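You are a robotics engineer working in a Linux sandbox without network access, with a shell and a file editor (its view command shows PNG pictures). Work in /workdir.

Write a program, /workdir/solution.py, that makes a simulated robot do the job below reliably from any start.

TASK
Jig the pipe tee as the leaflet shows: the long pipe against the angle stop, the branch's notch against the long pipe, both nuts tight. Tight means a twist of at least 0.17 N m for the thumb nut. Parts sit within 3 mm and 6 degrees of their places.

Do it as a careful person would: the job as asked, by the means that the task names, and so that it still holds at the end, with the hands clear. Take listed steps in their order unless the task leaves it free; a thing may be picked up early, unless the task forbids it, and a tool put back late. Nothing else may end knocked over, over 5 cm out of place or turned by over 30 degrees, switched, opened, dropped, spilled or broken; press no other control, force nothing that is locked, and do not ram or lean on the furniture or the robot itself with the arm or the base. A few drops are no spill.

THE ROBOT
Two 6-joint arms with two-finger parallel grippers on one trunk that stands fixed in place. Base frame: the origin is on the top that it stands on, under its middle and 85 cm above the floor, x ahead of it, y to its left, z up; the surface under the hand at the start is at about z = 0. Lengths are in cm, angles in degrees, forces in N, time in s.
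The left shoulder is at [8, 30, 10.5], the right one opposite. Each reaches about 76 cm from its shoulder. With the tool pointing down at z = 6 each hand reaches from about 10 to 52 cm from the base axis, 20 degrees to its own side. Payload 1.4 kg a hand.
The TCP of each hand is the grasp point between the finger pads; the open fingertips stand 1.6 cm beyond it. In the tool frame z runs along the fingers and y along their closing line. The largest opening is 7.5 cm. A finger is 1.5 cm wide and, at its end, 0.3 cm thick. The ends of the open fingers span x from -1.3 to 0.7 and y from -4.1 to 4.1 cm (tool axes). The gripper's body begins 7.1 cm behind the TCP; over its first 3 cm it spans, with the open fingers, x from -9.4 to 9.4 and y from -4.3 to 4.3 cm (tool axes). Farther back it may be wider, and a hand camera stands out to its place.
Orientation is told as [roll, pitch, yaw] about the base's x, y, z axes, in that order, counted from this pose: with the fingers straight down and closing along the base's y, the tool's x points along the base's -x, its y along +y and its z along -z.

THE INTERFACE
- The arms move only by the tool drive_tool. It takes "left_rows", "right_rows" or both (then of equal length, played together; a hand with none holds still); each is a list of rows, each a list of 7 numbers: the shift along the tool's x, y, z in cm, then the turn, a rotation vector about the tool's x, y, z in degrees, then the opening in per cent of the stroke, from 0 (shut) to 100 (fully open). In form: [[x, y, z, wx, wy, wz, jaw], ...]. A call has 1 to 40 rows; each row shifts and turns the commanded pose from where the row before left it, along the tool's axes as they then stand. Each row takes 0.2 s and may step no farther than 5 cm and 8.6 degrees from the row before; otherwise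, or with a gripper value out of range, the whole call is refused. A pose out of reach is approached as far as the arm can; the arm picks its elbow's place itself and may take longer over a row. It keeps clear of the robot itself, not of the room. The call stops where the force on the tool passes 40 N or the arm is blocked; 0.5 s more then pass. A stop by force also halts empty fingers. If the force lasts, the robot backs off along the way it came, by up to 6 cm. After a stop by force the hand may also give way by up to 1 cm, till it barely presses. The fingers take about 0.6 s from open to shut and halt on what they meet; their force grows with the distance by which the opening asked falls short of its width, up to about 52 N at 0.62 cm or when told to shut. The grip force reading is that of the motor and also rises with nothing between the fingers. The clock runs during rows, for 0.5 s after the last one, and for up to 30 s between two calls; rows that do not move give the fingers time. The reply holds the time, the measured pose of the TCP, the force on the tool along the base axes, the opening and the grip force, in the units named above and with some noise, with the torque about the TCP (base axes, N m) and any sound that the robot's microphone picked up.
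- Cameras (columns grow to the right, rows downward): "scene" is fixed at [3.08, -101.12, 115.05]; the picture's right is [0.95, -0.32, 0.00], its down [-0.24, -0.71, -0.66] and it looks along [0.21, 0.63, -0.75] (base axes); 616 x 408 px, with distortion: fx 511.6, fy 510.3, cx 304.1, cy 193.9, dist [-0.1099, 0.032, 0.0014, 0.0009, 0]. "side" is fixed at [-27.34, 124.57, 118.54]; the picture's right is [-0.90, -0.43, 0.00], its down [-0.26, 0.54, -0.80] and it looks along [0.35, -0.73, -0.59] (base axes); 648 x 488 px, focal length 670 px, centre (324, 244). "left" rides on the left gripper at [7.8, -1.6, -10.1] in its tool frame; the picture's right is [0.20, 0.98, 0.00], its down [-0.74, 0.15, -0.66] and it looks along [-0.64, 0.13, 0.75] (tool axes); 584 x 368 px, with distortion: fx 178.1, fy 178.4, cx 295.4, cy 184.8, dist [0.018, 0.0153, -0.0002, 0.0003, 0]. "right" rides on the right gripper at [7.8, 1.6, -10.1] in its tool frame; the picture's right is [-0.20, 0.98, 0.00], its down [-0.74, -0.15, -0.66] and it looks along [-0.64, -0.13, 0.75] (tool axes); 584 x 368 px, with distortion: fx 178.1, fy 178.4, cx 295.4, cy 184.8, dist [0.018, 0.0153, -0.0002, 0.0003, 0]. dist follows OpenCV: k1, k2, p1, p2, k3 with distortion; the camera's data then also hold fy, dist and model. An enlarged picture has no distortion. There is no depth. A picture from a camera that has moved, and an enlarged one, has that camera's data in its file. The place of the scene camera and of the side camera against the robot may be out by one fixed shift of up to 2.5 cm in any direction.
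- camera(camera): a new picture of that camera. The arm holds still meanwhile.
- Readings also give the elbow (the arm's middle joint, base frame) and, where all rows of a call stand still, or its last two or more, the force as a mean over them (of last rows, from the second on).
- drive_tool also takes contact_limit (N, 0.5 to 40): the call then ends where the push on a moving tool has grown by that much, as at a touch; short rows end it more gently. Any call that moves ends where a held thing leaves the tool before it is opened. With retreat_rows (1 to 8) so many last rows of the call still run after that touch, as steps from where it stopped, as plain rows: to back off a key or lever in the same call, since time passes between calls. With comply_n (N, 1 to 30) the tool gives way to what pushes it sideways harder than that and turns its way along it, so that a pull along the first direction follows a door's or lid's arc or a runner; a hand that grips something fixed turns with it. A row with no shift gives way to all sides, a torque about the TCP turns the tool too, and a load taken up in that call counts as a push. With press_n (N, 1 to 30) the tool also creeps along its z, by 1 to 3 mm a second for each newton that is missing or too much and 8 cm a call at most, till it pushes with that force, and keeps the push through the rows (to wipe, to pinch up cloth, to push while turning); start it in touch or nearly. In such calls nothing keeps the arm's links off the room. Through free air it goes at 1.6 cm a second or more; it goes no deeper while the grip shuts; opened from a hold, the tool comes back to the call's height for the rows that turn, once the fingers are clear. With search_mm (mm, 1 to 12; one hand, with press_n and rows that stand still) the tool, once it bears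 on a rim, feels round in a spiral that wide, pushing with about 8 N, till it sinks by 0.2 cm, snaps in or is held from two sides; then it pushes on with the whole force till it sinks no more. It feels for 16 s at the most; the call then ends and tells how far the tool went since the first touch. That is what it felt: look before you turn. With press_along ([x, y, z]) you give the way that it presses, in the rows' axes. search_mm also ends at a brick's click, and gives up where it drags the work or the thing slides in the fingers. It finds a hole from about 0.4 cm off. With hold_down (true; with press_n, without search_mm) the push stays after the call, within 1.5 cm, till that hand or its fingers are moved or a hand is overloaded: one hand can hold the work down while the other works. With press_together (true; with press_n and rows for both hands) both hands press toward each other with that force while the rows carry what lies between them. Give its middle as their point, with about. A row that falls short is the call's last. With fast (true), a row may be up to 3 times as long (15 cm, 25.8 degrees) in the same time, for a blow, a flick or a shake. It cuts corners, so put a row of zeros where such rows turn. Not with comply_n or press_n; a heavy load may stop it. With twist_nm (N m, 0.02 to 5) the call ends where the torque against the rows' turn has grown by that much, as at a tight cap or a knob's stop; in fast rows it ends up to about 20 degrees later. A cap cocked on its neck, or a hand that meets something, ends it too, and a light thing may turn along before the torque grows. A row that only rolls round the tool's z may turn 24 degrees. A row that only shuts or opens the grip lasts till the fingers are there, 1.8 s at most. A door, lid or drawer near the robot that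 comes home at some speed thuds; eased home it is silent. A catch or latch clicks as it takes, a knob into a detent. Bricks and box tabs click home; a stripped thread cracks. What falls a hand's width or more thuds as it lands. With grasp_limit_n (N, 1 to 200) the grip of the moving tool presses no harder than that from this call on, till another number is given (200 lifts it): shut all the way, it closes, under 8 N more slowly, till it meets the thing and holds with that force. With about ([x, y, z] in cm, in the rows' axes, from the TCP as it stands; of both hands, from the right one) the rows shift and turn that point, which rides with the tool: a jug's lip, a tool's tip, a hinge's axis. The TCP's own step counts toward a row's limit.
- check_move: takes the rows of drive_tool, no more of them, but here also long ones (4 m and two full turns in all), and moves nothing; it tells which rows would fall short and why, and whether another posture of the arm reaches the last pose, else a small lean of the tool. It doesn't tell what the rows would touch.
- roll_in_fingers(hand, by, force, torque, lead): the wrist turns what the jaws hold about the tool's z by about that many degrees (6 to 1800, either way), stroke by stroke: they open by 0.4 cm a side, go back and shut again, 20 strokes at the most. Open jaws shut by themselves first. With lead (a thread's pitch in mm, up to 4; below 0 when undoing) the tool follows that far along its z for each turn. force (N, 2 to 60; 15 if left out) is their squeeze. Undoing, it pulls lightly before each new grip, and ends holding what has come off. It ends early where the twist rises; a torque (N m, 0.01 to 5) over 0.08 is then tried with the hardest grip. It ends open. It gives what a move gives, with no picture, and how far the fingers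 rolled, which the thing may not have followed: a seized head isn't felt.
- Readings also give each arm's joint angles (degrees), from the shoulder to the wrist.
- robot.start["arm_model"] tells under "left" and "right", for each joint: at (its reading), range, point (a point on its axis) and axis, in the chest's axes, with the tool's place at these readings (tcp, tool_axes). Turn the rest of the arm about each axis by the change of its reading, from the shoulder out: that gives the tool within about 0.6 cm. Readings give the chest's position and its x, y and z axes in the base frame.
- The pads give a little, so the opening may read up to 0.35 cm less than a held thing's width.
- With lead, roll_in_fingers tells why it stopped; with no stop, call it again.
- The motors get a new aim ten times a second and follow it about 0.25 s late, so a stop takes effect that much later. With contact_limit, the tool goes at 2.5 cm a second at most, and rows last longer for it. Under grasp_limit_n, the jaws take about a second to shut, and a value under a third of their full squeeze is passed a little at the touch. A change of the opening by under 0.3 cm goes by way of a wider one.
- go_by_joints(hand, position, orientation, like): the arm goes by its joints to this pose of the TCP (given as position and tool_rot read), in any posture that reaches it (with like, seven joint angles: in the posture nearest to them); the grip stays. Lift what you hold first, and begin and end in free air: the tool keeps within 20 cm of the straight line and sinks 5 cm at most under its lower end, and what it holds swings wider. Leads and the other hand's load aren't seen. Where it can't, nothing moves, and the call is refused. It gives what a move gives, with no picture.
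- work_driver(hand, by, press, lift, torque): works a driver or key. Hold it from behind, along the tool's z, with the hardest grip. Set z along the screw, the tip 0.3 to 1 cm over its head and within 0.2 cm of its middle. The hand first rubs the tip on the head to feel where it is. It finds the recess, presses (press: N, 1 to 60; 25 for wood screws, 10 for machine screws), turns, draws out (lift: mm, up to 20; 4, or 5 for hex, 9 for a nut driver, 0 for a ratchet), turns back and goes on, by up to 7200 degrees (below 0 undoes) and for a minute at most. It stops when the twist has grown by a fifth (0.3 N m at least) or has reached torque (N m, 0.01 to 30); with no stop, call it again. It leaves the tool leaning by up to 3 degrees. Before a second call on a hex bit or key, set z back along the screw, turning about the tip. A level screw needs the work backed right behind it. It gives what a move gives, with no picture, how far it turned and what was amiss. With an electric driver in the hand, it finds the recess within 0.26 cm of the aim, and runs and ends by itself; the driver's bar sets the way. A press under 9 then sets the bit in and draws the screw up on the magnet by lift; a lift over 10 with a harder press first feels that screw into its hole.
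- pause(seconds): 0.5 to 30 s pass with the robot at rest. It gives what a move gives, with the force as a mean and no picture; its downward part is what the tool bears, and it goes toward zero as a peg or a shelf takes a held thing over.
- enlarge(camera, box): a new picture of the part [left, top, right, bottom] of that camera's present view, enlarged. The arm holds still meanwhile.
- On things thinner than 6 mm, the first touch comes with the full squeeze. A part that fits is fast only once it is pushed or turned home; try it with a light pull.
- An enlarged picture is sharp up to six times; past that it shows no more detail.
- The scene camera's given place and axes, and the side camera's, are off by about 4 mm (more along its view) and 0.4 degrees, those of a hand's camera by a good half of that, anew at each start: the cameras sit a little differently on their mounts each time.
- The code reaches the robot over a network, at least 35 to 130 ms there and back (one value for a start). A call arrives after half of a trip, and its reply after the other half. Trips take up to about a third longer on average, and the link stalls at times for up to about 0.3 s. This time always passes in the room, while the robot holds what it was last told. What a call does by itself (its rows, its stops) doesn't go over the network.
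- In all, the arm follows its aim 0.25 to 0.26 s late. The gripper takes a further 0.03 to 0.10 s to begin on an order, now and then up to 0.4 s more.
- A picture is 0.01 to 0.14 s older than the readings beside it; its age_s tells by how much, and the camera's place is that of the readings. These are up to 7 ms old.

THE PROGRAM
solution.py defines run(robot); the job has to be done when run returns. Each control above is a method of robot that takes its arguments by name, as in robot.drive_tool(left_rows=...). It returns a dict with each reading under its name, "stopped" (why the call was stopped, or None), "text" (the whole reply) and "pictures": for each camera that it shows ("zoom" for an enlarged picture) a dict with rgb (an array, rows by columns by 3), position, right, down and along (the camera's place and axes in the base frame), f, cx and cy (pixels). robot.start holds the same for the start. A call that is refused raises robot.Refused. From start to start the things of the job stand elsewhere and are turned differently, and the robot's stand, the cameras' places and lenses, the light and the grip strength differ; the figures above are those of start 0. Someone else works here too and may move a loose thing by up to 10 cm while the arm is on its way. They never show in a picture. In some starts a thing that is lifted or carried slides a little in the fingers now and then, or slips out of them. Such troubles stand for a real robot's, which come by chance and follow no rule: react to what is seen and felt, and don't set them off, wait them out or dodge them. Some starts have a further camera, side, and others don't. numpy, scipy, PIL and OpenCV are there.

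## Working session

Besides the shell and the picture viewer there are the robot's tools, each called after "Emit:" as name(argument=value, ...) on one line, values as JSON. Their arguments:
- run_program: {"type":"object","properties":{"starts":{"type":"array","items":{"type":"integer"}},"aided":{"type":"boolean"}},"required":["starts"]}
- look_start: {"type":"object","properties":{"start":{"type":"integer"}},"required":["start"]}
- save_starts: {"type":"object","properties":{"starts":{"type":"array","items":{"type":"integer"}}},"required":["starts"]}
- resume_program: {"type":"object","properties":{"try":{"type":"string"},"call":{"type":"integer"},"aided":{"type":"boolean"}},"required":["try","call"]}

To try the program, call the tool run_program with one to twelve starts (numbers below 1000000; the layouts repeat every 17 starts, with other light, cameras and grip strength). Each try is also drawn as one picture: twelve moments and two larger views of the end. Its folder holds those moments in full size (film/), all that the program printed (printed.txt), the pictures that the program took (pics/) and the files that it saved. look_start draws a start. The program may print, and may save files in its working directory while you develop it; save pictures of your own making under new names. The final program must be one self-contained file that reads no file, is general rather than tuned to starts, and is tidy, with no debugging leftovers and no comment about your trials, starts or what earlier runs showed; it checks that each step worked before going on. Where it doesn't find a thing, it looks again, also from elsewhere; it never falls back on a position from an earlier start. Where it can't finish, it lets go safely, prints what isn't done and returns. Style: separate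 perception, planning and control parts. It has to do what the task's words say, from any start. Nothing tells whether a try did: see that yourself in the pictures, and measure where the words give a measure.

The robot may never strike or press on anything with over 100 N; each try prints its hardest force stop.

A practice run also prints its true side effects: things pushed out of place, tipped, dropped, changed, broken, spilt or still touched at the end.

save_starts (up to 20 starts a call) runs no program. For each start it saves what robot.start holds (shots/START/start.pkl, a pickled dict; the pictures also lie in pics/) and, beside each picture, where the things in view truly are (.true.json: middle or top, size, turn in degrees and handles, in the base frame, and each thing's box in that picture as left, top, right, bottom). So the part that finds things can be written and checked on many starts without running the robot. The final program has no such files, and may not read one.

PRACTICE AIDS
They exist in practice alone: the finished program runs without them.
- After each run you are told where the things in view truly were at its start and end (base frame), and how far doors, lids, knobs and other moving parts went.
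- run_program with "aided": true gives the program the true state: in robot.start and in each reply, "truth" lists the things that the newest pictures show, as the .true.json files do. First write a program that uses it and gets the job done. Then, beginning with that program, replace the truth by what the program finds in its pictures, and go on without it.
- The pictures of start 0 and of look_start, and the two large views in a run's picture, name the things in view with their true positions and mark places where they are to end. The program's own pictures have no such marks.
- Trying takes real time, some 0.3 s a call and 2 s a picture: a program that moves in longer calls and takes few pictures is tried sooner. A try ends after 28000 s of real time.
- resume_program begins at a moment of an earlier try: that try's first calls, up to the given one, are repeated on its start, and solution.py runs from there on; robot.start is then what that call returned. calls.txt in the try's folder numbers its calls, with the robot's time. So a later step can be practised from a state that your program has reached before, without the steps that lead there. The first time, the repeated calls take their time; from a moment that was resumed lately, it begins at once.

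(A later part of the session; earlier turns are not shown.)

```bash
cd /workdir; cat src/a_geometry.py src/b_shapes.py
```

```text
"""Jig a pipe tee on a fixture plate with two arms.

The parts of this file: geometry, models, perception, planning, control, and the job itself.
Lengths are in cm and angles in radians unless a name or comment says degrees. A pose is a 4 x 4 matrix.
The world frame is the base frame, shifted so that the fixture plate stands where it was first seen.
"""
import collections
import copy
import functools
import itertools

import cv2
import numpy as np
from scipy import linalg, ndimage
from scipy.spatial import ConvexHull
from scipy.spatial.transform import Rotation

HANDS = ("left", "right")
X, Y, Z = np.eye(3)
DEG = np.pi / 180
TOOL_DOWN = np.diag([-1.0, 1.0, -1.0])


class Trouble(Exception):
    """Something did not go as planned; the step is to be tried afresh."""


class Lost(Trouble):
    """Parts are not, or may not be, where they were believed to be."""

    def __init__(self, *parts, how="is not where it was"):
        super().__init__(f"the {parts[0].kind.name} {how}")
        self.parts = parts


class Dropped(Lost):
    def __init__(self, part):
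        super().__init__(part, how="has slipped out of the fingers")


class Bumped(Trouble):
    def __init__(self, hand, point):
        super().__init__(f"the {hand} hand has met something")
        self.point = point


# ============================================================================
# Geometry
# ============================================================================

def norm(vectors):
    return np.linalg.norm(vectors, axis=-1)


def unit(vectors):
    return np.asarray(vectors, float) / np.maximum(norm(vectors), 1e-12)[..., None]


def ramp(values, low, high):
    return np.clip((values - low) / (high - low), 0, 1)


def rot(vector):
    """Rotation matrix of a rotation vector."""
    return cv2.Rodrigues(np.asarray(vector, float).reshape(3))[0]


def rotations(axis, angles):
    """Rotation matrices about one axis for an array of angles."""
    k = np.cross(np.eye(3), axis)
    angles = np.asarray(angles, float)[..., None, None]
    return np.eye(3) + np.sin(angles) * k + (1 - np.cos(angles)) * (k @ k)


def frame(rotation=np.eye(3), position=np.zeros(3)):
    pose = np.zeros(np.broadcast_shapes(np.shape(rotation)[:-2], np.shape(position)[:-1]) + (4, 4))
    pose[..., :3, :3], pose[..., :3, 3], pose[..., 3, 3] = rotation, position, 1
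    return pose


def shift(x=0.0, y=0.0, z=0.0):
    return frame(position=(x, y, z))


def spin(axis, degrees):
    return frame(rotations(axis, np.asarray(degrees) * DEG))


def inverse(pose):
    back = np.swapaxes(pose[..., :3, :3], -1, -2)
    return frame(back, -(back @ pose[..., :3, 3:])[..., 0])


def apply(pose, points):
    """Points (or one point) in the parent frame of a pose (or of each pose of an array)."""
    origin = pose[..., :3, 3] if np.ndim(points) == 1 else pose[..., None, :3, 3]
    return np.asarray(points, float) @ np.swapaxes(pose[..., :3, :3], -1, -2) + origin


def moved(pose, offset):
    """The pose, shifted along the axes of its parent frame."""
    return frame(pose[..., :3, :3], pose[..., :3, 3] + offset)


def levelled(pose, height):
    """The upright pose at a height with the same place and heading."""
    return moved(spin(Z, np.arctan2(pose[1, 0], pose[0, 0]) / DEG), np.r_[pose[:2, 3], height])


def squared(pose):
    """The pose without the rounding errors that long chains of products would let grow."""
    return frame(Rotation.from_matrix(pose[:3, :3]).as_matrix(), pose[:3, 3])


def nudge(pose, twist):
    """The pose, shifted by twist[:3] and turned about its own origin by twist[3:] (parent axes)."""
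    return frame(rot(twist[3:]) @ pose[:3, :3], pose[:3, 3] + twist[:3])


def swung(pose, centre, turn):
    """The pose, turned by a rotation matrix (or by each of an array) about a point."""
    return frame(turn, centre - turn @ centre) @ pose


def difference(goal, pose):
    """The twist that nudges pose onto goal."""
    turn = goal[..., :3, :3] @ np.swapaxes(pose[..., :3, :3], -1, -2)
    vector = Rotation.from_matrix(turn.reshape(-1, 3, 3)).as_rotvec().reshape(turn.shape[:-1])
    return np.concatenate([goal[..., :3, 3] - pose[..., :3, 3], vector], -1)


def gap(a, b):
    """Distance (cm) and angle (degrees) between two poses."""
    twist = difference(a, b)
    return norm(twist[..., :3]), norm(twist[..., 3:]) / DEG


def turn_between(a, b):
    """The smallest rotation that takes direction a to direction b."""
    a, b = unit(a), unit(b)
    axis = np.cross(a, b)
    if norm(axis) < 1e-9:
        axis = np.cross(a, X if abs(a[0]) < 0.9 else Y)
    return rot(unit(axis) * np.arccos(np.clip(a @ b, -1, 1)))


def angle_about(axis, a, b):
    """The turn about axis that takes a towards b."""
    return np.arctan2(np.cross(a, b) @ axis, np.sum(a * b, -1) - (a @ axis) * (b @ axis))


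def reading_pose(reply, hand):
    turn = Rotation.from_euler("xyz", reply[hand + "_tool_rot"], degrees=True).as_matrix()
    return frame(turn @ TOOL_DOWN, reply[hand + "_position"])


class Kinematics:
    """One arm: a yaw joint, three parallel pitch joints and a two-joint wrist."""

    def __init__(self, model, chest):
        used = [i for i, (low, high) in enumerate(model["range"]) if high > low]
        self.zero = np.radians(model["at"])[used]
        self.limits = np.radians(model["range"])[used]
        self.limits[0, 1] = 88 * DEG  # turned farther inward, it would meet the robot's own body
        self.points = np.array(model["point"], float)[used] + chest
        self.axes = unit(np.array(model["axis"], float)[used])
        turn = Rotation.from_matrix(np.array(model["tool_axes"], float).T).as_matrix()
        self.tool = frame(turn, np.array(model["tcp"]) + chest)
        along = np.linalg.lstsq(np.c_[self.axes[4], -self.axes[5]], self.points[5] - self.points[4], rcond=None)[0]
        self.wrist = self.points[4] + along[0] * self.axes[4]
        self.base = self.points[0] * [1, 1, 0]

    def links(self, joints):
        """The displacement of each link from the model's reference posture."""
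        pose, out = np.eye(4), []
        for point, axis, angle in zip(self.points, self.axes, np.moveaxis(joints - self.zero, -1, 0)):
            pose = pose @ swung(np.eye(4), point, rotations(axis, angle))
            out.append(pose)
        return out

    def forward(self, joints):
        return self.links(joints)[-1] @ self.tool

    def margin(self, joints):
        """Degrees left to the nearest joint limit."""
        return np.minimum(joints - self.limits[:, 0], self.limits[:, 1] - joints).min(-1) / DEG

    def eased(self, joints, margin):
        """The joint angles, kept so many degrees from their limits."""
        return np.clip(joints, self.limits[:, 0] + margin * DEG, self.limits[:, 1] - margin * DEG)

    def solve(self, poses):
        """Joint angles for poses, regardless of the joints' limits, and whether the arm is long enough."""
        p, a = self.points, self.axes
        move = poses @ inverse(self.tool)
        wrist = apply(move, self.wrist)
        yaw = angle_about(a[0], self.wrist - p[0], wrist - p[0])
        back = rotations(a[0], -yaw)
        wrist = np.einsum("...ij,...j->...i", back, wrist - p[0]) + p[0]
        turn = back @ move[..., :3, :3]
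        roll_axis = turn @ a[5]
        sine, cosine = a[1] @ np.cross(a[4], a[5]), a[1] @ a[5]
        side = np.sign(sine) * (np.arcsin(np.clip(roll_axis @ a[1], -1, 1)) - np.arctan2(cosine, abs(sine)))
        side_turn = rotations(a[4], side)
        pitch = angle_about(a[1], side_turn @ a[5], roll_axis)
        pitch_turn = rotations(a[1], pitch)
        rest = np.swapaxes(pitch_turn @ side_turn, -1, -2) @ turn
        roll = angle_about(a[5], a[4], rest @ a[4])
        reach = wrist - pitch_turn @ (self.wrist - p[3]) - p[1]
        upper, fore = p[2] - p[1], p[3] - p[2]
        bend_cosine = (norm(reach) ** 2 - upper @ upper - fore @ fore) / (2 * norm(upper) * norm(fore))
        bend = angle_about(a[1], upper, fore)
        elbow = np.sign(bend) * np.arccos(np.clip(bend_cosine, -1, 1)) - bend
        shoulder = angle_about(a[1], upper + rotations(a[1], elbow) @ fore, reach)
        change = np.stack([yaw, shoulder, elbow, pitch - shoulder - elbow, side, roll], -1)
        middle = self.limits.mean(1)
        return (self.zero + change - middle + np.pi) % (2 * np.pi) - np.pi + middle, np.abs(bend_cosine) < 0.95

    def torques(self, joints, load):
        """Roughly the torque (N m) that the arm's own weight and a load (kg) put on each joint."""
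        links, p = self.links(joints), self.points
        hand = links[5] @ self.tool
        masses = ((1, 1.2, apply(links[1], (p[1] + p[2]) / 2)), (2, 1.0, apply(links[2], (p[2] + p[3]) / 2)),
                  (3, 0.5, apply(links[3], self.wrist)), (5, 0.9, apply(hand, np.array([-3.5, 0, -9]))),
                  (5, load, hand[..., :3, 3]))
        out = []
        for i, link in enumerate(links):
            lever = sum(np.asarray(mass)[..., None] * (at - apply(link, p[i])) for k, mass, at in masses if k >= i)
            out.append(0.0981 * np.sum(np.cross(lever, -Z) * (link[..., :3, :3] @ self.axes[i]), -1))
        return np.stack(out, -1)


# ============================================================================
# Models of the parts and of the gripper
# ============================================================================

class Solid:
    """A convex body, kept as its corners and its face planes."""

    def __init__(self, corners, planes=None):
        self.corners = np.asarray(corners, float)
        if planes is None:
            planes = np.unique(ConvexHull(self.corners).equations.round(5), axis=0)
        self.planes = planes
        self.low, self.high = self.corners.min(0), self.corners.max(0)

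    def at(self, pose):
        normals = self.planes[:, :3] @ pose[:3, :3].T
        return Solid(apply(pose, self.corners), np.c_[normals, self.planes[:, 3] - normals @ pose[:3, 3]])

    def distance(self, points):
        """A lower bound on each point's distance; negative inside."""
        return (points @ self.planes[:, :3].T + self.planes[:, 3]).max(-1)

    def blocks(self, eye, points, margin=-0.03):
        """Whether the body, grown by margin, cuts the line from the eye to each point."""
        start = self.planes[:, :3] @ eye + self.planes[:, 3] - margin
        slope = (points - eye) @ self.planes[:, :3].T
        crossing = -start / np.where(np.abs(slope) < 1e-9, 1e-9, slope)
        enter = np.where(slope <= -1e-9, crossing, 0).max(1)
        leave = np.where(slope > -1e-9, crossing, 1).min(1)
        return np.maximum(enter, 0) < np.minimum(leave, 1)


def box(xs, ys, zs):
    return Solid(lattice(xs, ys, zs))


def ring(radius, z, x=0.0, y=0.0, count=20):
    angles = (np.arange(count) + 0.5) * 2 * np.pi / count
    return np.c_[x + radius * np.cos(angles), y + radius * np.sin(angles), np.full(count, float(z))]


def drum(radius, z0, z1, x=0.0, y=0.0):
    return Solid(np.r_[ring(radius, z0, x, y), ring(radius, z1, x, y)])


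def lattice(xs, ys, zs):
    return np.array(list(itertools.product(xs, ys, zs)), float)


def nearby(solids, point, reach):
    return [solid for solid in solids if solid.distance(point) < reach]


def overlap(points, solids, margin):
    """For each row of points, whether a good share of them lies in the solids grown by a margin."""
    inside = np.zeros(points.shape[:-1], bool)
    for solid in solids:
        near = np.all((points > solid.low - abs(margin)) & (points < solid.high + abs(margin)), -1)
        inside[near] |= solid.distance(points[near]) < margin
    return inside.mean(-1) > 0.15


class Shape:
    """What a thing looks like: convex solids, sharp edges, and round rods whose outline depends on the view."""

    def __init__(self, spacing=0.2):
        self.spacing = spacing
        self.chamfer = 0.0
        self.solids, self.painted, self.rods = [], [], []
        self.screens = self.solids  # what hides its own edges
        self.points, self.tangents, self.outward = np.zeros((3, 0, 3))

    def add_solid(self, solid, painted=True):
        self.solids.append(solid)
        if painted:
            self.painted.append(solid)

    def add_samples(self, points, tangents, outward=0.0):
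        self.points = np.r_[self.points, points]
        self.tangents = np.r_[self.tangents, unit(np.broadcast_to(tangents, points.shape))]
        self.outward = np.r_[self.outward, np.broadcast_to(outward, points.shape)]

    def add_edge(self, a, b, outward=0.0, spacing=None):
        a, b = np.array(a, float), np.array(b, float)
        count = max(1, round(norm(b - a) / (spacing or self.spacing)))
        self.add_samples(a + np.outer((np.arange(count) + 0.5) / count, b - a), b - a, outward)

    def add_circle(self, radius, z, x=0.0, y=0.0, dark_inside=False):
        points = ring(radius, z, x, y, max(16, round(2 * np.pi * radius / self.spacing)))
        radial = unit(points - [x, y, z])
        self.add_samples(points, np.cross(Z, radial), -radial if dark_inside else 0.0)

    def add_prism(self, outline, pieces, half, axis):
        """An outline of (u, z) corners, drawn out to both sides along axis; pieces lists its convex parts."""
        across = Y if axis[0] else X
        corners = np.array([u * across + z * Z for u, z in outline])
        for a, b in zip(corners, np.roll(corners, -1, 0)):
            self.add_edge(a - half * axis, a + half * axis)
            for side in (-half, half):
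                self.add_edge(a + side * axis, b + side * axis)
        for piece in pieces:
            ends = np.array([u * across + z * Z for u, z in piece])
            self.add_solid(Solid(np.r_[ends - half * axis, ends + half * axis]))

    def add_rod(self, radius, z0, z1, x=0.0, y=0.0, painted=True):
        self.add_solid(drum(radius, z0, z1, x, y), painted)
        self.rods.append((np.array([x, y, z0]), np.array([x, y, z1]), radius))

    def corners(self):
        return np.concatenate([solid.corners for solid in self.solids])

    def skin(self):
        """Points on the surface, for keeping the thing clear of others."""
        rings = [ring(radius, z, *a[:2], count=10) for a, b, radius in self.rods for z in np.arange(a[2], b[2], 0.7)]
        return np.concatenate([self.corners, self.points[::3], *rings])

    def core(self):
        """Points inside the painted solids."""
        points = np.random.default_rng(0).uniform(self.corners.min(0), self.corners.max(0), (1500, 3))
        return points[np.min([solid.distance(points) for solid in self.painted], 0) < -0.1][:150]

    def probes(self):
        """A point deep inside the paint, and points inside and just outside it with weights for and against."""
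        painted = np.concatenate([solid.corners for solid in self.painted])
        points = np.random.default_rng(0).uniform(painted.min(0) - 1.2, painted.max(0) + 1.2, (4000, 3))
        distance = np.min([solid.distance(points) for solid in self.painted], 0)
        inside, outside = points[distance < -0.1][:90], points[(distance > 0.5) & (distance < 1.2)][:90]
        anchor = points[np.argmin(distance + 0.1 * norm(points - inside.mean(0)))]
        return anchor, np.r_[inside, outside], np.r_[np.full(len(inside), 1 / len(inside)),
                                                     np.full(len(outside), -1 / len(outside))]

    def samples(self, eye):
        """Edge points, tangents and outward directions, with the rods' outlines as seen from the eye."""
        points, tangents = [self.points], [self.tangents]
        if self.chamfer:
            # Seen from low down, the near rim of a chamfered hole hides the chamfer's lower edge.
            sight = eye - self.points
            hidden = (self.points[:, 2] < 0) & (-np.sum(sight * self.outward, 1) > sight[:, 2])
            points = [self.points + hidden[:, None] * self.chamfer * (Z - self.outward)]
        for a, b, radius in self.rods:
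            axis = unit(b - a)
            toward = (eye - a) - ((eye - a) @ axis) * axis
            ratio = radius / max(norm(toward), 1e-6)
            count = max(1, round(norm(b - a) / self.spacing))
            line = a + np.outer((np.arange(count) + 0.5) / count, b - a)
            for side in (-1, 1) if ratio < 1 else ():
                offset = ratio * unit(toward) + side * np.sqrt(1 - ratio ** 2) * np.cross(axis, unit(toward))
                points.append(line + radius * offset)
                tangents.append(np.tile(axis, (count, 1)))
        points = np.concatenate(points)
        outward = np.zeros_like(points)
        outward[:len(self.outward)] = self.outward
        return points, np.concatenate(tangents), outward
```

```bash
cd /workdir; cat src/c_parts.py
```

```text
PITCH = 5.0           # of the plate's holes
PLATE_HEIGHT = 3.0    # of its top above the table
STUD_HEIGHT = 7.6     # above the plate
THREAD_HEIGHT = 7.0   # where a nut comes to rest on a stud before it is turned
LEAD = 0.125          # of the thread
STUDS = ((2.5, -7.5), (7.5, -7.5))
HOLES = [at for at in itertools.product(PITCH * (np.arange(4) - 1.5), PITCH * (np.arange(6) - 2.5)) if at not in STUDS]
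PEG_LENGTH, SHANK_LENGTH = 1.2, 2.6
PIPE_RADIUS, BORE_RADIUS = 1.685, 1.4
PIPE_HEIGHT = 1.2 + PIPE_RADIUS * np.sqrt(2)  # of a pipe's axis above the foot of its vee block
LONG_LENGTH, BRANCH_LENGTH = 24.5, 11.8
TONGUE_GAP = np.sqrt(PIPE_RADIUS ** 2 - BORE_RADIUS ** 2)  # from the tips of the notch to the axis of the long pipe
CLAMP_HEIGHT = PIPE_HEIGHT + PIPE_RADIUS + 1.05  # of the clamp's top above the plate


def plate_shape():
    """The fixture plate, from the middle of its top; the studs stand towards +x and -y."""
    shape = Shape(0.3)
    shape.chamfer = 0.08
    for x, y in HOLES:
        shape.add_circle(0.81, -shape.chamfer, x, y, dark_inside=True)
    for side in (-1, 1):
        shape.add_edge([side * 10, -15, 0], [side * 10, 15, 0], side * X, 0.5)
        shape.add_edge([-10, side * 15, 0], [10, side * 15, 0], side * Y, 0.5)
    for x, y in STUDS:
        shape.add_solid(drum(0.45, 0, STUD_HEIGHT, x, y), painted=False)
    return shape


def plate_marks_shape():
    """What tells one end of the plate from the other: the studs, and the holes opposite them."""
    shape = Shape(0.3)
    for x, y in STUDS:
        shape.add_rod(0.4, 0, STUD_HEIGHT, x, y, painted=False)
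        shape.add_circle(0.81, 0, -x, -y, dark_inside=True)
    return shape


def board_shape():
    """A wooden board, from the middle of its top."""
    shape = Shape(0.6)
    outline = [(-10, 0), (10, 0), (10, -1.5), (-10, -1.5)]
    shape.add_prism(outline, [outline], 13, Y)
    top = shape.points[:, 2] > -0.01
    shape.points, shape.tangents, shape.outward = shape.points[top], shape.tangents[top], shape.outward[top]
    return shape


def vee_shape():
    """A vee block, from the middle of its underside, long along x."""
    shape = Shape()
    half = [(3.64, 0), (3.64, 2.97), (1.8, 2.97), (0, 1.19)]
    other = [(-u, z) for u, z in half]
    shape.add_prism(half + other[-2::-1], [half + [(0, 0)], other + [(0, 0)]], 1.385, Y)
    for x in (-2.5, 2.5):
        shape.add_solid(drum(0.78, -PEG_LENGTH, 0, x), painted=False)
    return shape


def stop_shape():
    """The angle stop, from the underside between its holes, long along x, its wall towards -y."""
    shape = Shape()
    foot = [(1.66, 0), (1.66, 1.18), (-2.45, 1.18), (-2.45, 0)]
    wall = [(-1.71, 0), (-1.71, 4.6), (-2.45, 4.6), (-2.45, 0)]
    shape.add_prism(foot[:2] + [(-1.71, 1.18)] + wall[1:], [foot, wall], 3.64, X)
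    for x in (-2.5, 2.5):
        shape.add_circle(0.8, 1.18, x)
    return shape


def pin_shape():
    """A locking pin, from its tip."""
    shape = Shape(0.12)
    shape.add_rod(0.97, 2.95, 5.45)
    shape.add_solid(Solid(np.r_[ring(0.97, 5.45), ring(0.8, 5.6)]))
    shape.add_rod(1.1, SHANK_LENGTH, 2.95, painted=False)
    shape.add_rod(0.795, 0.0, SHANK_LENGTH, painted=False)
    for radius, z in ((0.8, 5.6), (0.97, 2.95), (1.1, 2.95), (1.1, SHANK_LENGTH), (0.795, 0.1)):
        shape.add_circle(radius, z)
    return shape


def nut_shape():
    """A thumb nut, from the underside of its collar."""
    shape = Shape(0.12)
    shape.add_rod(1.25, 0.48, 1.52)
    shape.add_solid(Solid(np.r_[ring(1.25, 1.52), ring(1.18, 1.6)]))
    shape.add_rod(0.78, 0.0, 0.48)
    for radius, z in ((1.18, 1.6), (0.45, 1.6), (1.25, 1.52), (1.24, 0.48), (0.78, 0.0), (0.45, 0.0)):
        shape.add_circle(radius, z)
    return shape


def clamp_shape():
    """The bridge clamp, from the middle of its top, long along x, with two teeth below."""
    shape = Shape()
    bar = [(-3.7, 0), (3.7, 0), (3.7, -1), (-3.7, -1)]
    shape.add_prism(bar, [bar], 1.1, Y)
    for side in (-1, 1):
        tooth = [(side * 0.73, -1), (side * 1.92, -2.12), (side * 1.97, -1)]
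        shape.add_prism(tooth, [tooth], 1.1, Y)
        shape.add_circle(0.47, 0, side * 2.5)
    return shape


class Wall:
    """The wall of a pipe, from its middle, along z. A notch is at +z, with its two tongues towards +x and -x."""

    def __init__(self, length, notched):
        self.end, self.notched = length / 2, notched

    def top(self, points):
        """Where the wall ends on the side of each point."""
        across = BORE_RADIUS * unit(points[..., :2])[..., 0]
        return self.end - self.notched * (np.sqrt(PIPE_RADIUS ** 2 - across ** 2) - TONGUE_GAP)

    def blocks(self, eye, points, margin=-0.03):
        sight = eye - points
        run = np.maximum(norm(sight[:, :2]) ** 2, 1e-9)
        middle = -np.sum(points[:, :2] * sight[:, :2], 1) / run
        blocked = np.zeros(len(points), bool)
        for radius, side in itertools.product((BORE_RADIUS - margin, PIPE_RADIUS + margin), (-1, 1)):
            square = middle ** 2 + (radius ** 2 - norm(points[:, :2]) ** 2) / run
            share = middle + side * np.sqrt(np.maximum(square, 0))
            crossing = points + share[:, None] * sight
            within = (crossing[:, 2] > -self.end - margin) & (crossing[:, 2] < self.top(crossing) + margin)
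            blocked |= (square > 0) & (share > 0) & within
        return blocked


def pipe_shape(wall):
    shape = Shape(0.4)
    shape.screens = [wall]
    shape.add_rod(PIPE_RADIUS, -wall.end, wall.top(Y))
    for radius in (BORE_RADIUS, PIPE_RADIUS):
        near, far = ring(radius, -wall.end, count=72), ring(radius, 0, count=72)
        far[:, 2] = wall.top(far)
        for rim in (near, far):
            shape.add_samples(rim, np.roll(rim, -1, 0) - np.roll(rim, 1, 0))
    if wall.notched:
        shape.add_solid(Solid(np.r_[far[::3], ring(PIPE_RADIUS, wall.end - PIPE_RADIUS, count=24)]))
    return shape


class Gripper:
    """The hand in the tool's frame: solids that hide things, and points that have to stay clear of things."""

    END = 1.6
    STROKE = 7.5
    # Cuts through a finger: z, x of its back as it is seen and as it bears on things, x of its front, thickness.
    CUTS = np.array([(END, -0.5, -0.7, 0.6, 0.3), (-0.6, -2.0, -2.8, 0.75, 0.65), (-4.2, -5.2, -6.3, 1.3, 2.3),
                     (-6.0, -9.4, -9.4, 1.5, 2.7)])
    BODY = (box((-9.4, 2.0), (-4.4, 4.4), (-8.5, -6.0)), drum(3.3, -24.0, -8.5, -4.4))

    def __init__(self):
        rows = []  # x, y, z, the finger's side, and the clearance that the point needs
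        for z in (1.6, 1.2, 0.7, 0.1, -0.6, -1.3, -2.0, -2.8, -3.6, -4.4, -5.2, -6.0):
            x0, x1, thickness = (np.interp(-z, -self.CUTS[:, 0], self.CUTS[:, i]) for i in (2, 3, 4))
            for x in np.linspace(x0, x1, int(np.clip((x1 - x0) / 0.6, 2, 7)) + 1):
                for y, side in itertools.product((0, thickness) if x in (x0, x1) else (thickness,), (-1, 1)):
                    rows.append((x, side * y, z, side, 0.4 * ramp(-z, 2.0, 6.0)))
        palm = lattice(np.linspace(-9.4, 2, 8), np.linspace(-4.4, 4.4, 7), [-6.8])
        camera = lattice((6.0, 7.7, 9.4), (-3, -1, 1, 3), (-8.7, -11.7))
        wrist = np.concatenate([ring(4.0, z, -4.4, count=8) for z in (-10, -14, -19, -24)])
        rows += [(*point, 0, 1.0) for point in np.r_[palm, camera, wrist]]
        self.shut, self.sides, self.allowance = (np.array(rows)[:, columns] for columns in (slice(3), 3, 4))

    def points(self, opening):
        return self.shut + np.multiply.outer(np.multiply.outer(opening, self.sides / 2), Y)

    def solids(self, opening):
        solids = list(self.BODY)
        for side in (-1, 1):
            cuts = [lattice((x0, x1), side * (opening / 2 + np.array([0, thickness])), [z])
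                    for z, x0, _, x1, thickness in self.CUTS]
            solids += [Solid(np.r_[a, b]) for a, b in zip(cuts, cuts[1:])]
        return solids


GRIPPER = Gripper()
PLATE, PLATE_MARKS, BOARD = plate_shape(), plate_marks_shape(), board_shape()


class Kind:
    """A type of part: how it looks, which turns leave it the same, how it can rest and how it can be held.

    A grip is (point between the pads, closing line, width, how far the fingertips reach past the point, cost).
    """

    def __init__(self, name, shape, colour, mass, symmetries, ups, grips):
        self.name, self.shape, self.colour, self.mass = name, shape, colour, mass
        self.symmetries, self.grips = np.array(symmetries), grips
        self.is_pipe = colour == "steel"
        self.convincing = 0.33 if self.is_pipe else 0.27  # the least merit of a fit that shows it where it is expected
        self.middle = (shape.corners.min(0) + shape.corners.max(0)) / 2
        self.rests = [frame(turn_between(up, Z), -(shape.corners @ unit(up)).min() * Z) for up in ups]

    def __repr__(self):
        return self.name

    def grasps(self):
        """Tool poses in the part's frame, each with its width and its cost."""
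        found = []
        for (point, closing, width, depth, cost), side in itertools.product(self.grips, (-1, 1)):
            first = unit(np.cross(closing, Y if abs(closing[1]) < 1e-3 else X if abs(closing[2]) > 0.5 else Z))
            for along in rotations(closing, np.arange(0, 360, 7.5) * DEG) @ first:
                axes = np.c_[np.cross(side * closing, along), side * closing, along]
                tool = frame(axes, point + (depth - Gripper.END) * along)
                points = apply(tool, GRIPPER.points(width + 0.1))
                room = np.min([solid.distance(points) for solid in self.shape.solids], 0)
                if np.all(room > np.where(GRIPPER.sides, 0.0, 0.7)):
                    found.append((tool, width, cost))
        return tuple(np.array(column) for column in zip(*found))

    def attitudes(self):
        """The turns in which it may lie, finely enough for a search."""
        step = 15 / 2 ** int(np.log2(max(norm(self.shape.corners - self.middle).max() / 2.8, 1)))
        found = np.zeros((0, 4, 4))
        for rest, yaw in itertools.product(self.rests, np.arange(0, 360, step)):
            turn = spin(Z, yaw) @ frame(rest[:3, :3])
            if not np.any(np.abs(found[:, None] - turn @ self.symmetries).max((2, 3)) < 0.01):
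                found = np.r_[found, [turn]]
        return found

    def unlike(self, poses, other):
        """How far, at the most, its corners lie apart between each of the poses and the other."""
        corners = self.region(np.eye(4), 0.0)
        twins = apply(other @ self.symmetries, corners)
        return norm(apply(poses, corners)[..., None, :, :] - twins).max(-1).min(-1)

    def laid_flat(self, pose):
        """The pose, turned into the nearest way of resting on something level if that is close."""
        ups = np.concatenate([rest[2, :3] @ self.symmetries[:, :3, :3] for rest in self.rests]) @ pose[:3, :3].T
        up = ups[np.argmax(ups[:, 2])]
        if abs(up @ pose[:3, 2]) < 0.01 and self.is_pipe:
            up = unit(Z - pose[:3, 2] * pose[2, 2])
        return swung(pose, apply(pose, self.middle), turn_between(up, Z)) if up[2] > np.cos(5 * DEG) else pose

    def region(self, pose, margin):
        """The corners of a box around a part."""
        return apply(pose, lattice(*zip(self.shape.corners.min(0) - margin, self.shape.corners.max(0) + margin)))

    def stiffness(self, pose, ends_in_view=True):
        """An information matrix that keeps a fit from the motions that the pictures do not show."""
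        blind = self.is_pipe and not ends_in_view
        return prior_information((99, 99, 0.01 if blind else 99, 999, 999,
                                  0.01 if blind or len(self.symmetries) > 2 else 999), pose)

    def nearest(self, pose, other):
        """Of the poses that look the same as pose, the one nearest to the other."""
        twins = pose @ self.symmetries
        return twins[np.argmin(gap(twins, other)[1])]


HALF_TURNS, ALL_TURNS = spin(Z, [0, 180]), spin(Z, np.arange(0, 360, 15))
STOP = Kind("angle stop", stop_shape(), "orange", 0.15, [np.eye(4)], [Z, Y, X, -X, (0, -0.68, -0.73)],
            [((x, -2.1, 3.2), Y, 0.8, 0.9, 0.3 * abs(x)) for x in (-2.2, 0, 2.2)]
            + [((x, 0.6, 0.6), Z, 1.2, 0.7, 0.3 * abs(x)) for x in (-2.2, 0, 2.2)]
            + [((x, -2.1, 2.9), Y, 0.8, 0.3, 2.0) for x in (-3.1, 3.1)]
            + [((x, -0.2, 0.6), Z, 1.2, 0.3, 2.0) for x in (-3.1, 3.1)])
PIN = Kind("locking pin", pin_shape(), "red", 0.05, ALL_TURNS, [Z, X, -Z],
           [((0, 0, 4.3), Y, 1.92, 0.9, 0.0), ((0, 0, 4.4), Y, 1.92, 0.5, 0.6)])
VEE = Kind("vee block", vee_shape(), "blue", 0.18, HALF_TURNS, [Z, Y, X, -Z],
           [((0, 0, 0.9), Y, 2.8, 0.35, 0.0), ((2.6, 0, 1.7), Y, 2.8, 0.8, 0.3), ((2.8, 0, 2.3), Y, 2.8, 0.5, 1.0),
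            ((2.5, 0, 0.9), Z, 4.2, 0.6, 0.0), ((0, 0.9, 1.1), Z, 2.35, 0.2, 2.5)])
LONG_PIPE = Kind("long pipe", pipe_shape(Wall(LONG_LENGTH, False)), "steel", 0.5,
                 np.r_[ALL_TURNS, spin(X, 180) @ ALL_TURNS], [X],
                 [((0, 0, z), Y, 2 * PIPE_RADIUS, 0.8, 0.6 * z) for z in (0, 1.5)])
BRANCH = Kind("branch pipe", pipe_shape(Wall(BRANCH_LENGTH, True)), "steel", 0.23, HALF_TURNS,
              [X, (1, 1, 0), Y, (-1, 1, 0), Z],
              [((0, 0, z), turn[:3, 1], 2 * PIPE_RADIUS, 0.8, 0.3 * abs(z + 0.3))
               for z in (-3.8, -0.3, 2.0) for turn in ALL_TURNS[:12]])
CLAMP = Kind("bridge clamp", clamp_shape(), "yellow", 0.06, HALF_TURNS, [Z, (0.42, 0, 0.91), -Z, Y, X],
             [((0, 0, -0.5), Y, 2.2, 0.25, 0.5), ((1.5, 0, -0.6), Y, 2.2, 0.5, 0.0), ((1.6, 0, -0.5), Y, 2.2, 0.2, 1.0),
              ((0, 0, -0.3), Y, 2.2, 0.12, 2.0), ((1.55, 0, -1.1), Y, 2.2, 0.3, 1.0),
              ((0, 0, -0.5), Z, 1.0, 0.5, 0.0), ((3.0, 0, -0.5), Z, 1.0, 0.5, 0.5)])
NUT = Kind("thumb nut", nut_shape(), "brass", 0.04, ALL_TURNS, [Z, -Z, X],
           [((0, 0, 1.05), Y, 2.48, 0.55, 0.0), ((0, 0, 0.65), Y, 2.48, 0.45, 1.0)])
KINDS = (STOP, VEE, PIN, CLAMP, NUT, LONG_PIPE, BRANCH)  # the plainest to see first


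class Step:
    """One line of the leaflet: a kind of part, its seat in the plate's frame, the height above the seat at which it
    meets its holes or guides, and the way (if any) that it is then slid against its neighbour."""

    def __init__(self, name, kind, seat, entry, slide=np.zeros(3)):
        self.name, self.kind, self.seat, self.entry, self.slide = name, kind, seat, entry, slide

    def fits(self, plate, pose):
        """Whether a pose is the seat, as nearly as the cameras can tell."""
        seat = plate @ self.seat
        twin = self.kind.nearest(pose, seat)
        miss = apply(twin, self.kind.middle) - apply(seat, self.kind.middle)
        if self.kind is NUT:  # it may have been run down already
            miss[2] -= np.clip(miss[2], CLAMP_HEIGHT - THREAD_HEIGHT, 0)
        turn = difference(inverse(seat) @ twin, np.eye(4))[3:] / DEG
        limit = (0.3, 0.4) if self.kind.is_pipe else (0.25, 0.3)
        roll_limit = 9 if len(self.kind.symmetries) <= 2 and self.kind.is_pipe else 5 if len(self.kind.symmetries) <= 2 else 99
        return norm(miss[:2]) < limit[0] and abs(miss[2]) < limit[1] and norm(turn[:2]) < 5 and abs(turn[2]) < roll_limit


STEPS = (
    Step("the angle stop", STOP, shift(5, 12.5), 0.0),
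    Step("the first locking pin", PIN, shift(7.5, 12.5, 1.2 - SHANK_LENGTH), SHANK_LENGTH),
    Step("the second locking pin", PIN, shift(2.5, 12.5, 1.2 - SHANK_LENGTH), SHANK_LENGTH),
    Step("the vee block at the stop", VEE, shift(5, 7.5), PEG_LENGTH),
    Step("the vee block behind the studs", VEE, shift(5, -12.5), PEG_LENGTH),
    Step("the branch's vee block", VEE, shift(-2.5, 0) @ spin(Z, 90), PEG_LENGTH),
    Step("the long pipe", LONG_PIPE, shift(5, 10 - LONG_LENGTH / 2, PIPE_HEIGHT) @ spin(X, -90), 5.2, 1.3 * Y),
    Step("the branch", BRANCH, shift(5 - TONGUE_GAP - BRANCH_LENGTH / 2, 0, PIPE_HEIGHT) @ spin(Y, 90), 0.5, 1.5 * X),
    Step("the bridge clamp", CLAMP, shift(5, -7.5, CLAMP_HEIGHT), STUD_HEIGHT + 2.12 - CLAMP_HEIGHT),
    *(Step(f"the {name} thumb nut", NUT, shift(*stud, THREAD_HEIGHT), STUD_HEIGHT - THREAD_HEIGHT)
      for name, stud in zip(("first", "second"), STUDS)),
)


class Part:
    def __init__(self, kind, pose):
        self.kind, self.pose = kind, pose
        self.step = None  # the step that it has been seated for

    @property
    def middle(self):
        return apply(self.pose, self.kind.middle)

    def solids(self):
        return [solid.at(self.pose) for solid in self.kind.shape.solids]


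class Scene:
    """What is known to stand on the table."""

    def __init__(self, plate):
        self.plate = plate
        self.boards, self.parts = [], []
        self.furniture = []  # solids where a hand has met something outside the work area

    def slabs(self):
        """The plate and the boards as solids."""
        return ([box((-10, 10), (-15, 15), (-PLATE_HEIGHT, 0)).at(self.plate)]
                + [box((-10, 10), (-13, 13), (-board[2, 3], 0)).at(board) for board in self.boards])

    def uprights(self, without=None):
        """The studs and the parts as solids."""
        return ([stud.at(self.plate) for stud in PLATE.solids]
                + [solid for part in self.parts if part is not without for solid in part.solids()])

    def over_plate(self, points, margin=0.0):
        return np.all(np.abs(apply(inverse(self.plate), points)[..., :2]) < np.add((10, 15), margin), -1)

    def move_plate(self, motion):
        """The plate has been pushed, and with it what stands on it."""
        for part in self.parts:
            if self.over_plate(part.middle):
                part.pose = motion @ part.pose
        self.plate = motion @ self.plate

    def settled(self, part):
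        """A part's pose without the small errors that would have it float or sink, if it lies flat on something."""
        pose = part.kind.laid_flat(part.pose)
        feet = [min(apply(pose, solid.corners)[:, 2].min() for solid in solids)
                for solids in (part.kind.shape.solids, part.kind.shape.painted)]
        error = min((foot - level for foot in feet for level in self.levels(part.middle, 3.0)), key=abs)
        return moved(pose, -error * Z) if -0.9 < error < 0.6 else pose

    def levels(self, point, reach):
        """The heights of the surfaces within reach of a point."""
        away = [(slab.distance(np.r_[point[:2], slab.high[2] - reach]), slab.high[2]) for slab in self.slabs()]
        table = [] if any(distance < -0.99 * reach for distance, _ in away) else [0.0]
        return table + [top for distance, top in away if distance < reach]
```

```bash
cd /workdir; cat src/d_vision.py src/e_calibration.py
```

```text
# ============================================================================
# Perception
# ============================================================================

COLOURS = {  # hue (degrees) and its tolerance, least saturation, least brightness
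    "blue": (216, 24, 0.42, 0.10),
    "orange": (18, 12, 0.55, 0.16),
    "red": (358, 14, 0.48, 0.16),
    "yellow": (52, 15, 0.28, 0.22),
    "brass": (42, 17, 0.36, 0.10),
    "wood": (35, 18, 0.20, 0.20),
}
SWELLING = 0.02  # how much fatter or thinner than it is a thing may look


def colour_map(rgb, name):
    """How much each pixel looks like the named colour, from 0 to 1; for "bright", the brightness's logarithm."""
    hue, saturation, value = cv2.split(cv2.cvtColor(rgb, cv2.COLOR_RGB2HSV))
    if name == "bright":
        return np.log(value + 0.06)
    if name == "steel":
        return (1 - colour_map(rgb, "wood")) * ramp(value, 0.08, 0.2)
    middle, tolerance, least_saturation, least_value = COLOURS[name]
    off = np.abs((hue - middle + 180) % 360 - 180)
    share = (ramp(off, tolerance + 3, tolerance - 3) * ramp(value, least_value * 0.6, least_value * 1.4)
             * ramp(saturation, least_saturation - 0.08, least_saturation + 0.08))
    if name == "blue":  # with a sheen on it, it turns pale
        share = np.maximum(share, 0.7 * ramp(off, 20, 14) * ramp(saturation, 0.16, 0.36) * ramp(value, 0.3, 0.45))
    if name == "orange":  # brightly lit, it turns paler and yellower
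        share = np.maximum(share, ramp(value, 0.85, 0.95) * ramp(off, 18, 14) * ramp(saturation, 0.42, 0.5))
    if name == "yellow":
        share *= np.maximum(ramp(saturation, 0.46, 0.6), ramp(hue, 43, 48))
    if name == "brass":  # it is like wood, but stronger or yellower
        wood = (off < 15) & (saturation > 0.25) & (saturation < 0.48) & (value > 0.3) & (value < 0.95)
        if wood.mean() > 0.05:
            share *= np.maximum(ramp(saturation - np.median(saturation[wood]), 0.05, 0.11),
                                ramp(hue - np.median(hue[wood]), 3, 6))
    if name in ("yellow", "brass"):  # overexposed, these turn pale and greenish, and at last white
        pale = ramp(hue, 43, 48) * ramp(hue, 85, 75) * ramp(saturation, 0.02, 0.10)
        share = np.maximum(share, ramp(value, 0.88, 0.96) * np.maximum(pale, 0.45 * ramp(saturation, 0.08, 0.03)))
    return share.astype(np.float32)


def told_pose(picture):
    return squared(frame(np.c_[picture["right"], picture["down"], picture["along"]], picture["position"]))


def camera_matrix(picture):
    return np.array([[picture["f"], 0, picture["cx"] - 0.5],
                     [0, picture.get("fy", picture["f"]), picture["cy"] - 0.5], [0, 0, 1]])


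class View:
    """A picture without distortion, with its camera's pose and the solids that ride along with the camera."""

    def __init__(self, picture, pose=None, riders=()):
        matrix = camera_matrix(picture)
        self.focal, self.centre = np.diag(matrix)[:2], matrix[:2, 2]
        self.pose = told_pose(picture) if pose is None else pose
        self.riders = [solid.at(inverse(self.pose)) for solid in riders]
        rgb = np.ascontiguousarray(picture["rgb"], np.uint8)
        self.size = np.array(rgb.shape[1::-1])
        self.valid = np.pad(np.ones(self.size[::-1] - 6, np.uint8), 3)
        if np.any(picture.get("dist", 0)):
            maps = cv2.initUndistortRectifyMap(matrix, np.array(picture["dist"], float), None, matrix,
                                               rgb.shape[1::-1], cv2.CV_32FC1)
            rgb = cv2.remap(rgb, *maps, cv2.INTER_CUBIC, borderMode=cv2.BORDER_REPLICATE)
            self.valid *= cv2.remap(self.valid, *maps, cv2.INTER_NEAREST)
        self.rgb = cv2.GaussianBlur(rgb.astype(np.float32) / 255, (0, 0), 0.7)
        self.latest = (None, None)  # the colour that was last asked for, and its map

    @property
    def eye(self):
        return self.pose[:3, 3]

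    def placed(self, pose):
        """The same picture, taken to be from another pose."""
        other = copy.copy(self)
        other.pose = pose
        return other

    def project(self, points):
        local = apply(inverse(self.pose), points)
        depth = local[..., 2]
        return local[..., :2] / np.maximum(depth, 0.05)[..., None] * self.focal + self.centre, depth

    def local_rays(self, pixels):
        flat = (np.asarray(pixels, float) - self.centre) / self.focal
        return np.concatenate([flat, np.ones_like(flat[..., :1])], -1)

    def on_level(self, pixels, z):
        rays = self.local_rays(pixels) @ self.pose[:3, :3].T
        return self.eye + rays * ((z - self.eye[2]) / np.minimum(rays[..., 2:], -1e-3))

    @staticmethod
    def read(image, pixels):
        flat = np.clip(pixels, -1, 5000).astype(np.float32).reshape(-1, pixels.shape[-2], 2)
        values = cv2.remap(image, flat[..., 0], flat[..., 1], cv2.INTER_LINEAR, borderMode=cv2.BORDER_REPLICATE)
        return values.reshape(pixels.shape[:-1] + image.shape[2:])

    def in_sight(self, points, hiders=()):
        pixels, depth = self.project(points)
        seen = (depth > 2) & (self.read(self.valid, pixels) > 0.99)
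        local = apply(inverse(self.pose), points)
        for solids, eye, ends in ((self.riders, np.zeros(3), local), (hiders, self.eye, points)):
            for solid in solids:
                seen[seen] = ~solid.blocks(eye, ends[seen], 0.08)
        return seen

    def colour(self, name):
        if self.latest[0] != name:
            self.latest = (name, colour_map(self.rgb, name))
        return self.latest[1]

    def free(self):
        """Where the picture shows the room rather than the hand."""
        small = self.size // 4
        pixels = (lattice(range(small[0]), range(small[1]), [0])[:, :2] + 0.5) * self.size / small - 0.5
        ends, hidden = 40 * self.local_rays(pixels), np.zeros(len(pixels), bool)
        for solid in self.riders:
            hidden |= solid.blocks(np.zeros(3), ends, 0.2)
        shown = (~hidden).reshape(small).T.astype(np.float32)
        return self.valid * (cv2.resize(shown, self.rgb.shape[1::-1]) > 0.9)

    def sample(self, colour, points):
        """The colour's map at an array of world points, and whether the picture shows each."""
        pixels, depth = self.project(points)
        return self.read(self.colour(colour), pixels), self.read(self.free, pixels) * (depth > 2)


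class Fit:
    """The outcome of an edge fit: the pose, its information matrix, the share of the edges in sight that were found,
    and the number of edge points in sight."""

    def __init__(self, pose, information=np.zeros((6, 6)), support=0.0, count=0):
        self.pose, self.information, self.support, self.count = pose, information, support, count


def edge_evidence(view, shape, pose, colour, reach, pivot, hiders):
    """For each visible edge point: how a twist about the pivot and a swelling of the outline move it across the edge
    (pixels), where there are edges in the picture within reach (cm), and how likely each is."""
    eye = apply(inverse(pose), view.eye)
    points, tangents, outward = shape.samples(eye)
    keep = view.in_sight(apply(pose, points), hiders)
    for screen in shape.screens:
        keep[keep] = ~screen.blocks(eye, points[keep])
    keep &= norm(np.cross(tangents, unit(points - eye))) > 0.15
    points, tangents, outward = points[keep], tangents[keep], outward[keep]
    if len(points) < 4:
        return None
    across = unit(np.cross(tangents, points - eye))
    outside = np.sign(np.sum(outward * across, 1))
    if shape.painted:
        covered = [np.any([solid.blocks(eye, eye + 3 * (points + side * 0.09 * across - eye), 0.0)
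                           for solid in shape.painted], 0) for side in (-1, 1)]
        outside = covered[0].astype(float) - covered[1]

    world = apply(pose, points)
    pixels, depth = view.project(world)
    along = unit(view.project(apply(pose, points + 0.01 * tangents))[0] - pixels)
    normal = np.c_[-along[:, 1], along[:, 0]]
    normal *= np.sign(np.sum((view.project(apply(pose, points + 0.01 * across))[0] - pixels) * normal, 1))[:, None]
    scale = view.focal[0] / depth
    pull = np.c_[normal * view.focal, -np.sum(normal * (pixels - view.centre), 1)] / depth[:, None]
    pull = pull @ view.pose[:3, :3].T
    jacobian = np.c_[pull, np.cross(world - pivot, pull), outside * scale]

    half = int(np.clip(np.ceil(reach * np.percentile(scale, 80)), 3, 45)) + 2
    steps = np.arange(-half, half + 1)
    spread = np.clip(0.05 * scale, 0.7, 2.0)[:, None] * along
    lines = pixels[:, None] + steps[:, None] * normal[:, None]
    lines = np.stack([lines - spread[:, None], lines, lines + spread[:, None]])
    profile = view.read(view.rgb, lines).mean(0)
    change = np.gradient(profile, axis=1)
    slope = norm(change)
    if colour == "bright":
        slope *= change.sum(2) * outside[:, None] <= 0
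    contrast = slope / (norm(profile) * 0.025 + 0.012)
    likely = contrast ** 2 / (contrast ** 2 + 1.5)
    tint = np.pad(view.read(view.colour(colour), lines).mean(0), ((0, 0), (2, 2)), "edge")
    drop = (tint[:, :-4] - tint[:, 4:]) * outside[:, None]
    plain = 0.75 if colour == "steel" else 0.12  # steel mirrors what is around it, so its colour tells little
    likely *= np.where(outside[:, None] != 0, plain + (1 - plain) * ramp(drop, 0.0, 0.5), 0.6)
    before, here, after = slope[:, :-2], slope[:, 1:-1], slope[:, 2:]
    peak = (here > before) & (here >= after) & np.all((lines[1] > 0) & (lines[1] < view.size - 1), -1)[:, 1:-1]
    offsets = steps[1:-1] + 0.5 * (before - after) / np.minimum(before - 2 * here + after, -1e-9) * peak
    likely = likely[:, 1:-1] * peak * (np.abs(steps[1:-1]) <= np.maximum(reach * scale, 3)[:, None] + 1)
    best = np.argsort(-likely, 1)[:, :5]
    expected = np.where(outside != 0, 1.0, 0.6)
    return jacobian, np.take_along_axis(offsets, best, 1), np.take_along_axis(likely, best, 1), scale, expected


def prior_information(sigmas, axes=np.eye(4)):
    """Information matrix of a twist, from standard deviations in cm and degrees along a pose's axes."""
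    axes = np.kron(np.eye(2), axes[:3, :3])
    return axes @ np.diag((np.array(sigmas, float) * [1, 1, 1, DEG, DEG, DEG]) ** -2.0) @ axes.T


def fit_shape(views, shape, pose, colour, prior, reaches=(0.8, 0.3, 0.12), pivot=None, hiders=()):
    """Fit a shape's pose to the edges in the views. The prior holds for a twist about the pivot.

    Glare and chamfers make outlines look fatter or thinner, so each view has a swelling of its own."""
    pose = squared(pose)
    to_pivot = inverse(pose) @ frame(position=pose[:3, 3] if pivot is None else pivot)
    start, result = pose @ to_pivot, Fit(pose)
    for reach in reaches:
        handle = pose @ to_pivot
        found = [edge_evidence(view, shape, pose, colour, reach, handle[:3, 3], hiders) for view in views]
        found = [item for item in found if item]
        if not found:
            return Fit(pose)
        jacobian, offsets, likely, scale, expected = (np.concatenate(column) for column in zip(*found))
        jacobian = np.c_[jacobian[:, :6], linalg.block_diag(*(item[0][:, 6:] for item in found))]
        stiffness = linalg.block_diag(prior, np.eye(len(found)) / SWELLING ** 2)
        pull = np.r_[prior @ difference(start, handle), np.zeros(len(found))]
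        noise = np.hypot(0.6, 0.02 * scale)
        change = np.zeros(len(pull))
        for width in np.geomspace(reach * 0.6, reach * 0.2, 8):
            sigma = np.maximum(width * scale, noise * 1.2)
            miss = offsets - (jacobian @ change)[:, None]
            share = likely * np.exp(-0.5 * (miss / sigma[:, None]) ** 2)
            share /= share.sum(1, keepdims=True) + 0.15
            weight = share.sum(1) / np.maximum(sigma * 0.6, noise) ** 2 / 4
            aim = np.sum(share * offsets, 1) / np.maximum(share.sum(1), 1e-9)
            total = jacobian.T @ (jacobian * weight[:, None]) + stiffness
            change = np.linalg.solve(total, jacobian.T @ (weight * aim) + pull)
            change[6:] = np.clip(change[6:], -2 * SWELLING, 2 * SWELLING)
        pose = nudge(handle, change[:6]) @ inverse(to_pivot)
        miss = (offsets - (jacobian @ change)[:, None]) / (noise * 1.6)[:, None]
        support = np.max(likely * np.exp(-0.5 * miss ** 2), 1).sum() / expected.sum()
        result = Fit(pose, np.linalg.inv(np.linalg.inv(total)[:6, :6]) - prior, support, len(scale))
    return result


class Calibration:
    """Where an arm's tool and camera truly are for given readings, as learnt from its pictures of the plate.

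    The unknowns: each joint's offset and its give under load, the camera's seat on the hand, and the arm's stand.
    """

    SIGMAS = np.r_[[3 * DEG] * 6, np.array([0.01, 0.3, 0.3, 0.6, 0.6, 0.01]) * DEG,
                   [0.2] * 3, [0.25 * DEG] * 3, 3.0, 3.0, 1.0, [0.3 * DEG] * 3]
    UNEXPLAINED = np.linalg.inv(prior_information((0.04, 0.04, 0.04, 0.12, 0.12, 0.12)))

    def __init__(self, kinematics):
        self.kinematics = kinematics
        self.values = np.zeros(len(self.SIGMAS))
        self.sightings = []
        self.local = np.eye(4)  # what the latest picture adds for poses near it

    def stand(self, values):
        base = frame(position=self.kinematics.base)
        return nudge(base, values[18:]) @ inverse(base)

    @property
    def base(self):
        return apply(self.stand(self.values), self.kinematics.base)

    @property
    def camera_seat(self):
        return nudge(np.eye(4), self.values[12:18])

    def bend(self, joints, load):
        return self.values[:6] + self.values[6:12] * self.kinematics.torques(joints, load)

    def tool(self, joints, load):
        return self.local @ self.stand(self.values) @ self.kinematics.forward(joints + self.bend(joints, load))

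    def joints(self, tools, load):
        """The joint readings that put the tool at these poses, and the degrees that each leaves to a limit."""
        true, reached = self.kinematics.solve(inverse(self.local @ self.stand(self.values)) @ tools)
        joints = true - self.bend(true - self.values[:6], load)
        return joints, np.where(reached, self.kinematics.margin(joints), -90.0)

    def learn(self, joints, load, seen, information):
        """Take in a sighting: the pose that the plate's picture gives for the tool with the camera's seat."""
        spread = np.linalg.inv(information + prior_information((3, 3, 3, 10, 10, 10)))
        weight = np.linalg.cholesky(np.linalg.inv(spread + self.UNEXPLAINED)).T
        self.sightings.append((joints, self.kinematics.torques(joints, load), seen, weight))
        readings, torques, poses, weights = (np.array(column) for column in zip(*self.sightings))

        def misses(scaled):
            values = scaled * self.SIGMAS
            tools = self.stand(values) @ self.kinematics.forward(readings + values[:6] + values[6:12] * torques)
            return (weights @ difference(poses, tools @ nudge(np.eye(4), values[12:18]))[..., None])[..., 0]

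        scaled = self.values / self.SIGMAS
        for turn in range(3):
            miss = misses(scaled)
            trust = (1 + (turn > 0) * np.sum(miss ** 2, 1, keepdims=True) / 40) ** -0.5
            slopes = np.array([((misses(scaled + 1e-4 * e) - miss) * trust).ravel() / 1e-4 for e in np.eye(len(scaled))])
            scaled -= np.linalg.solve(slopes @ slopes.T + np.eye(len(scaled)), slopes @ (miss * trust).ravel() + scaled)
        self.values, self.local = scaled * self.SIGMAS, np.eye(4)
        model = self.tool(joints, load) @ self.camera_seat
        rest = self.UNEXPLAINED @ np.linalg.solve(self.UNEXPLAINED + spread, difference(seen, model))
        self.local = nudge(model, rest) @ inverse(model)
```

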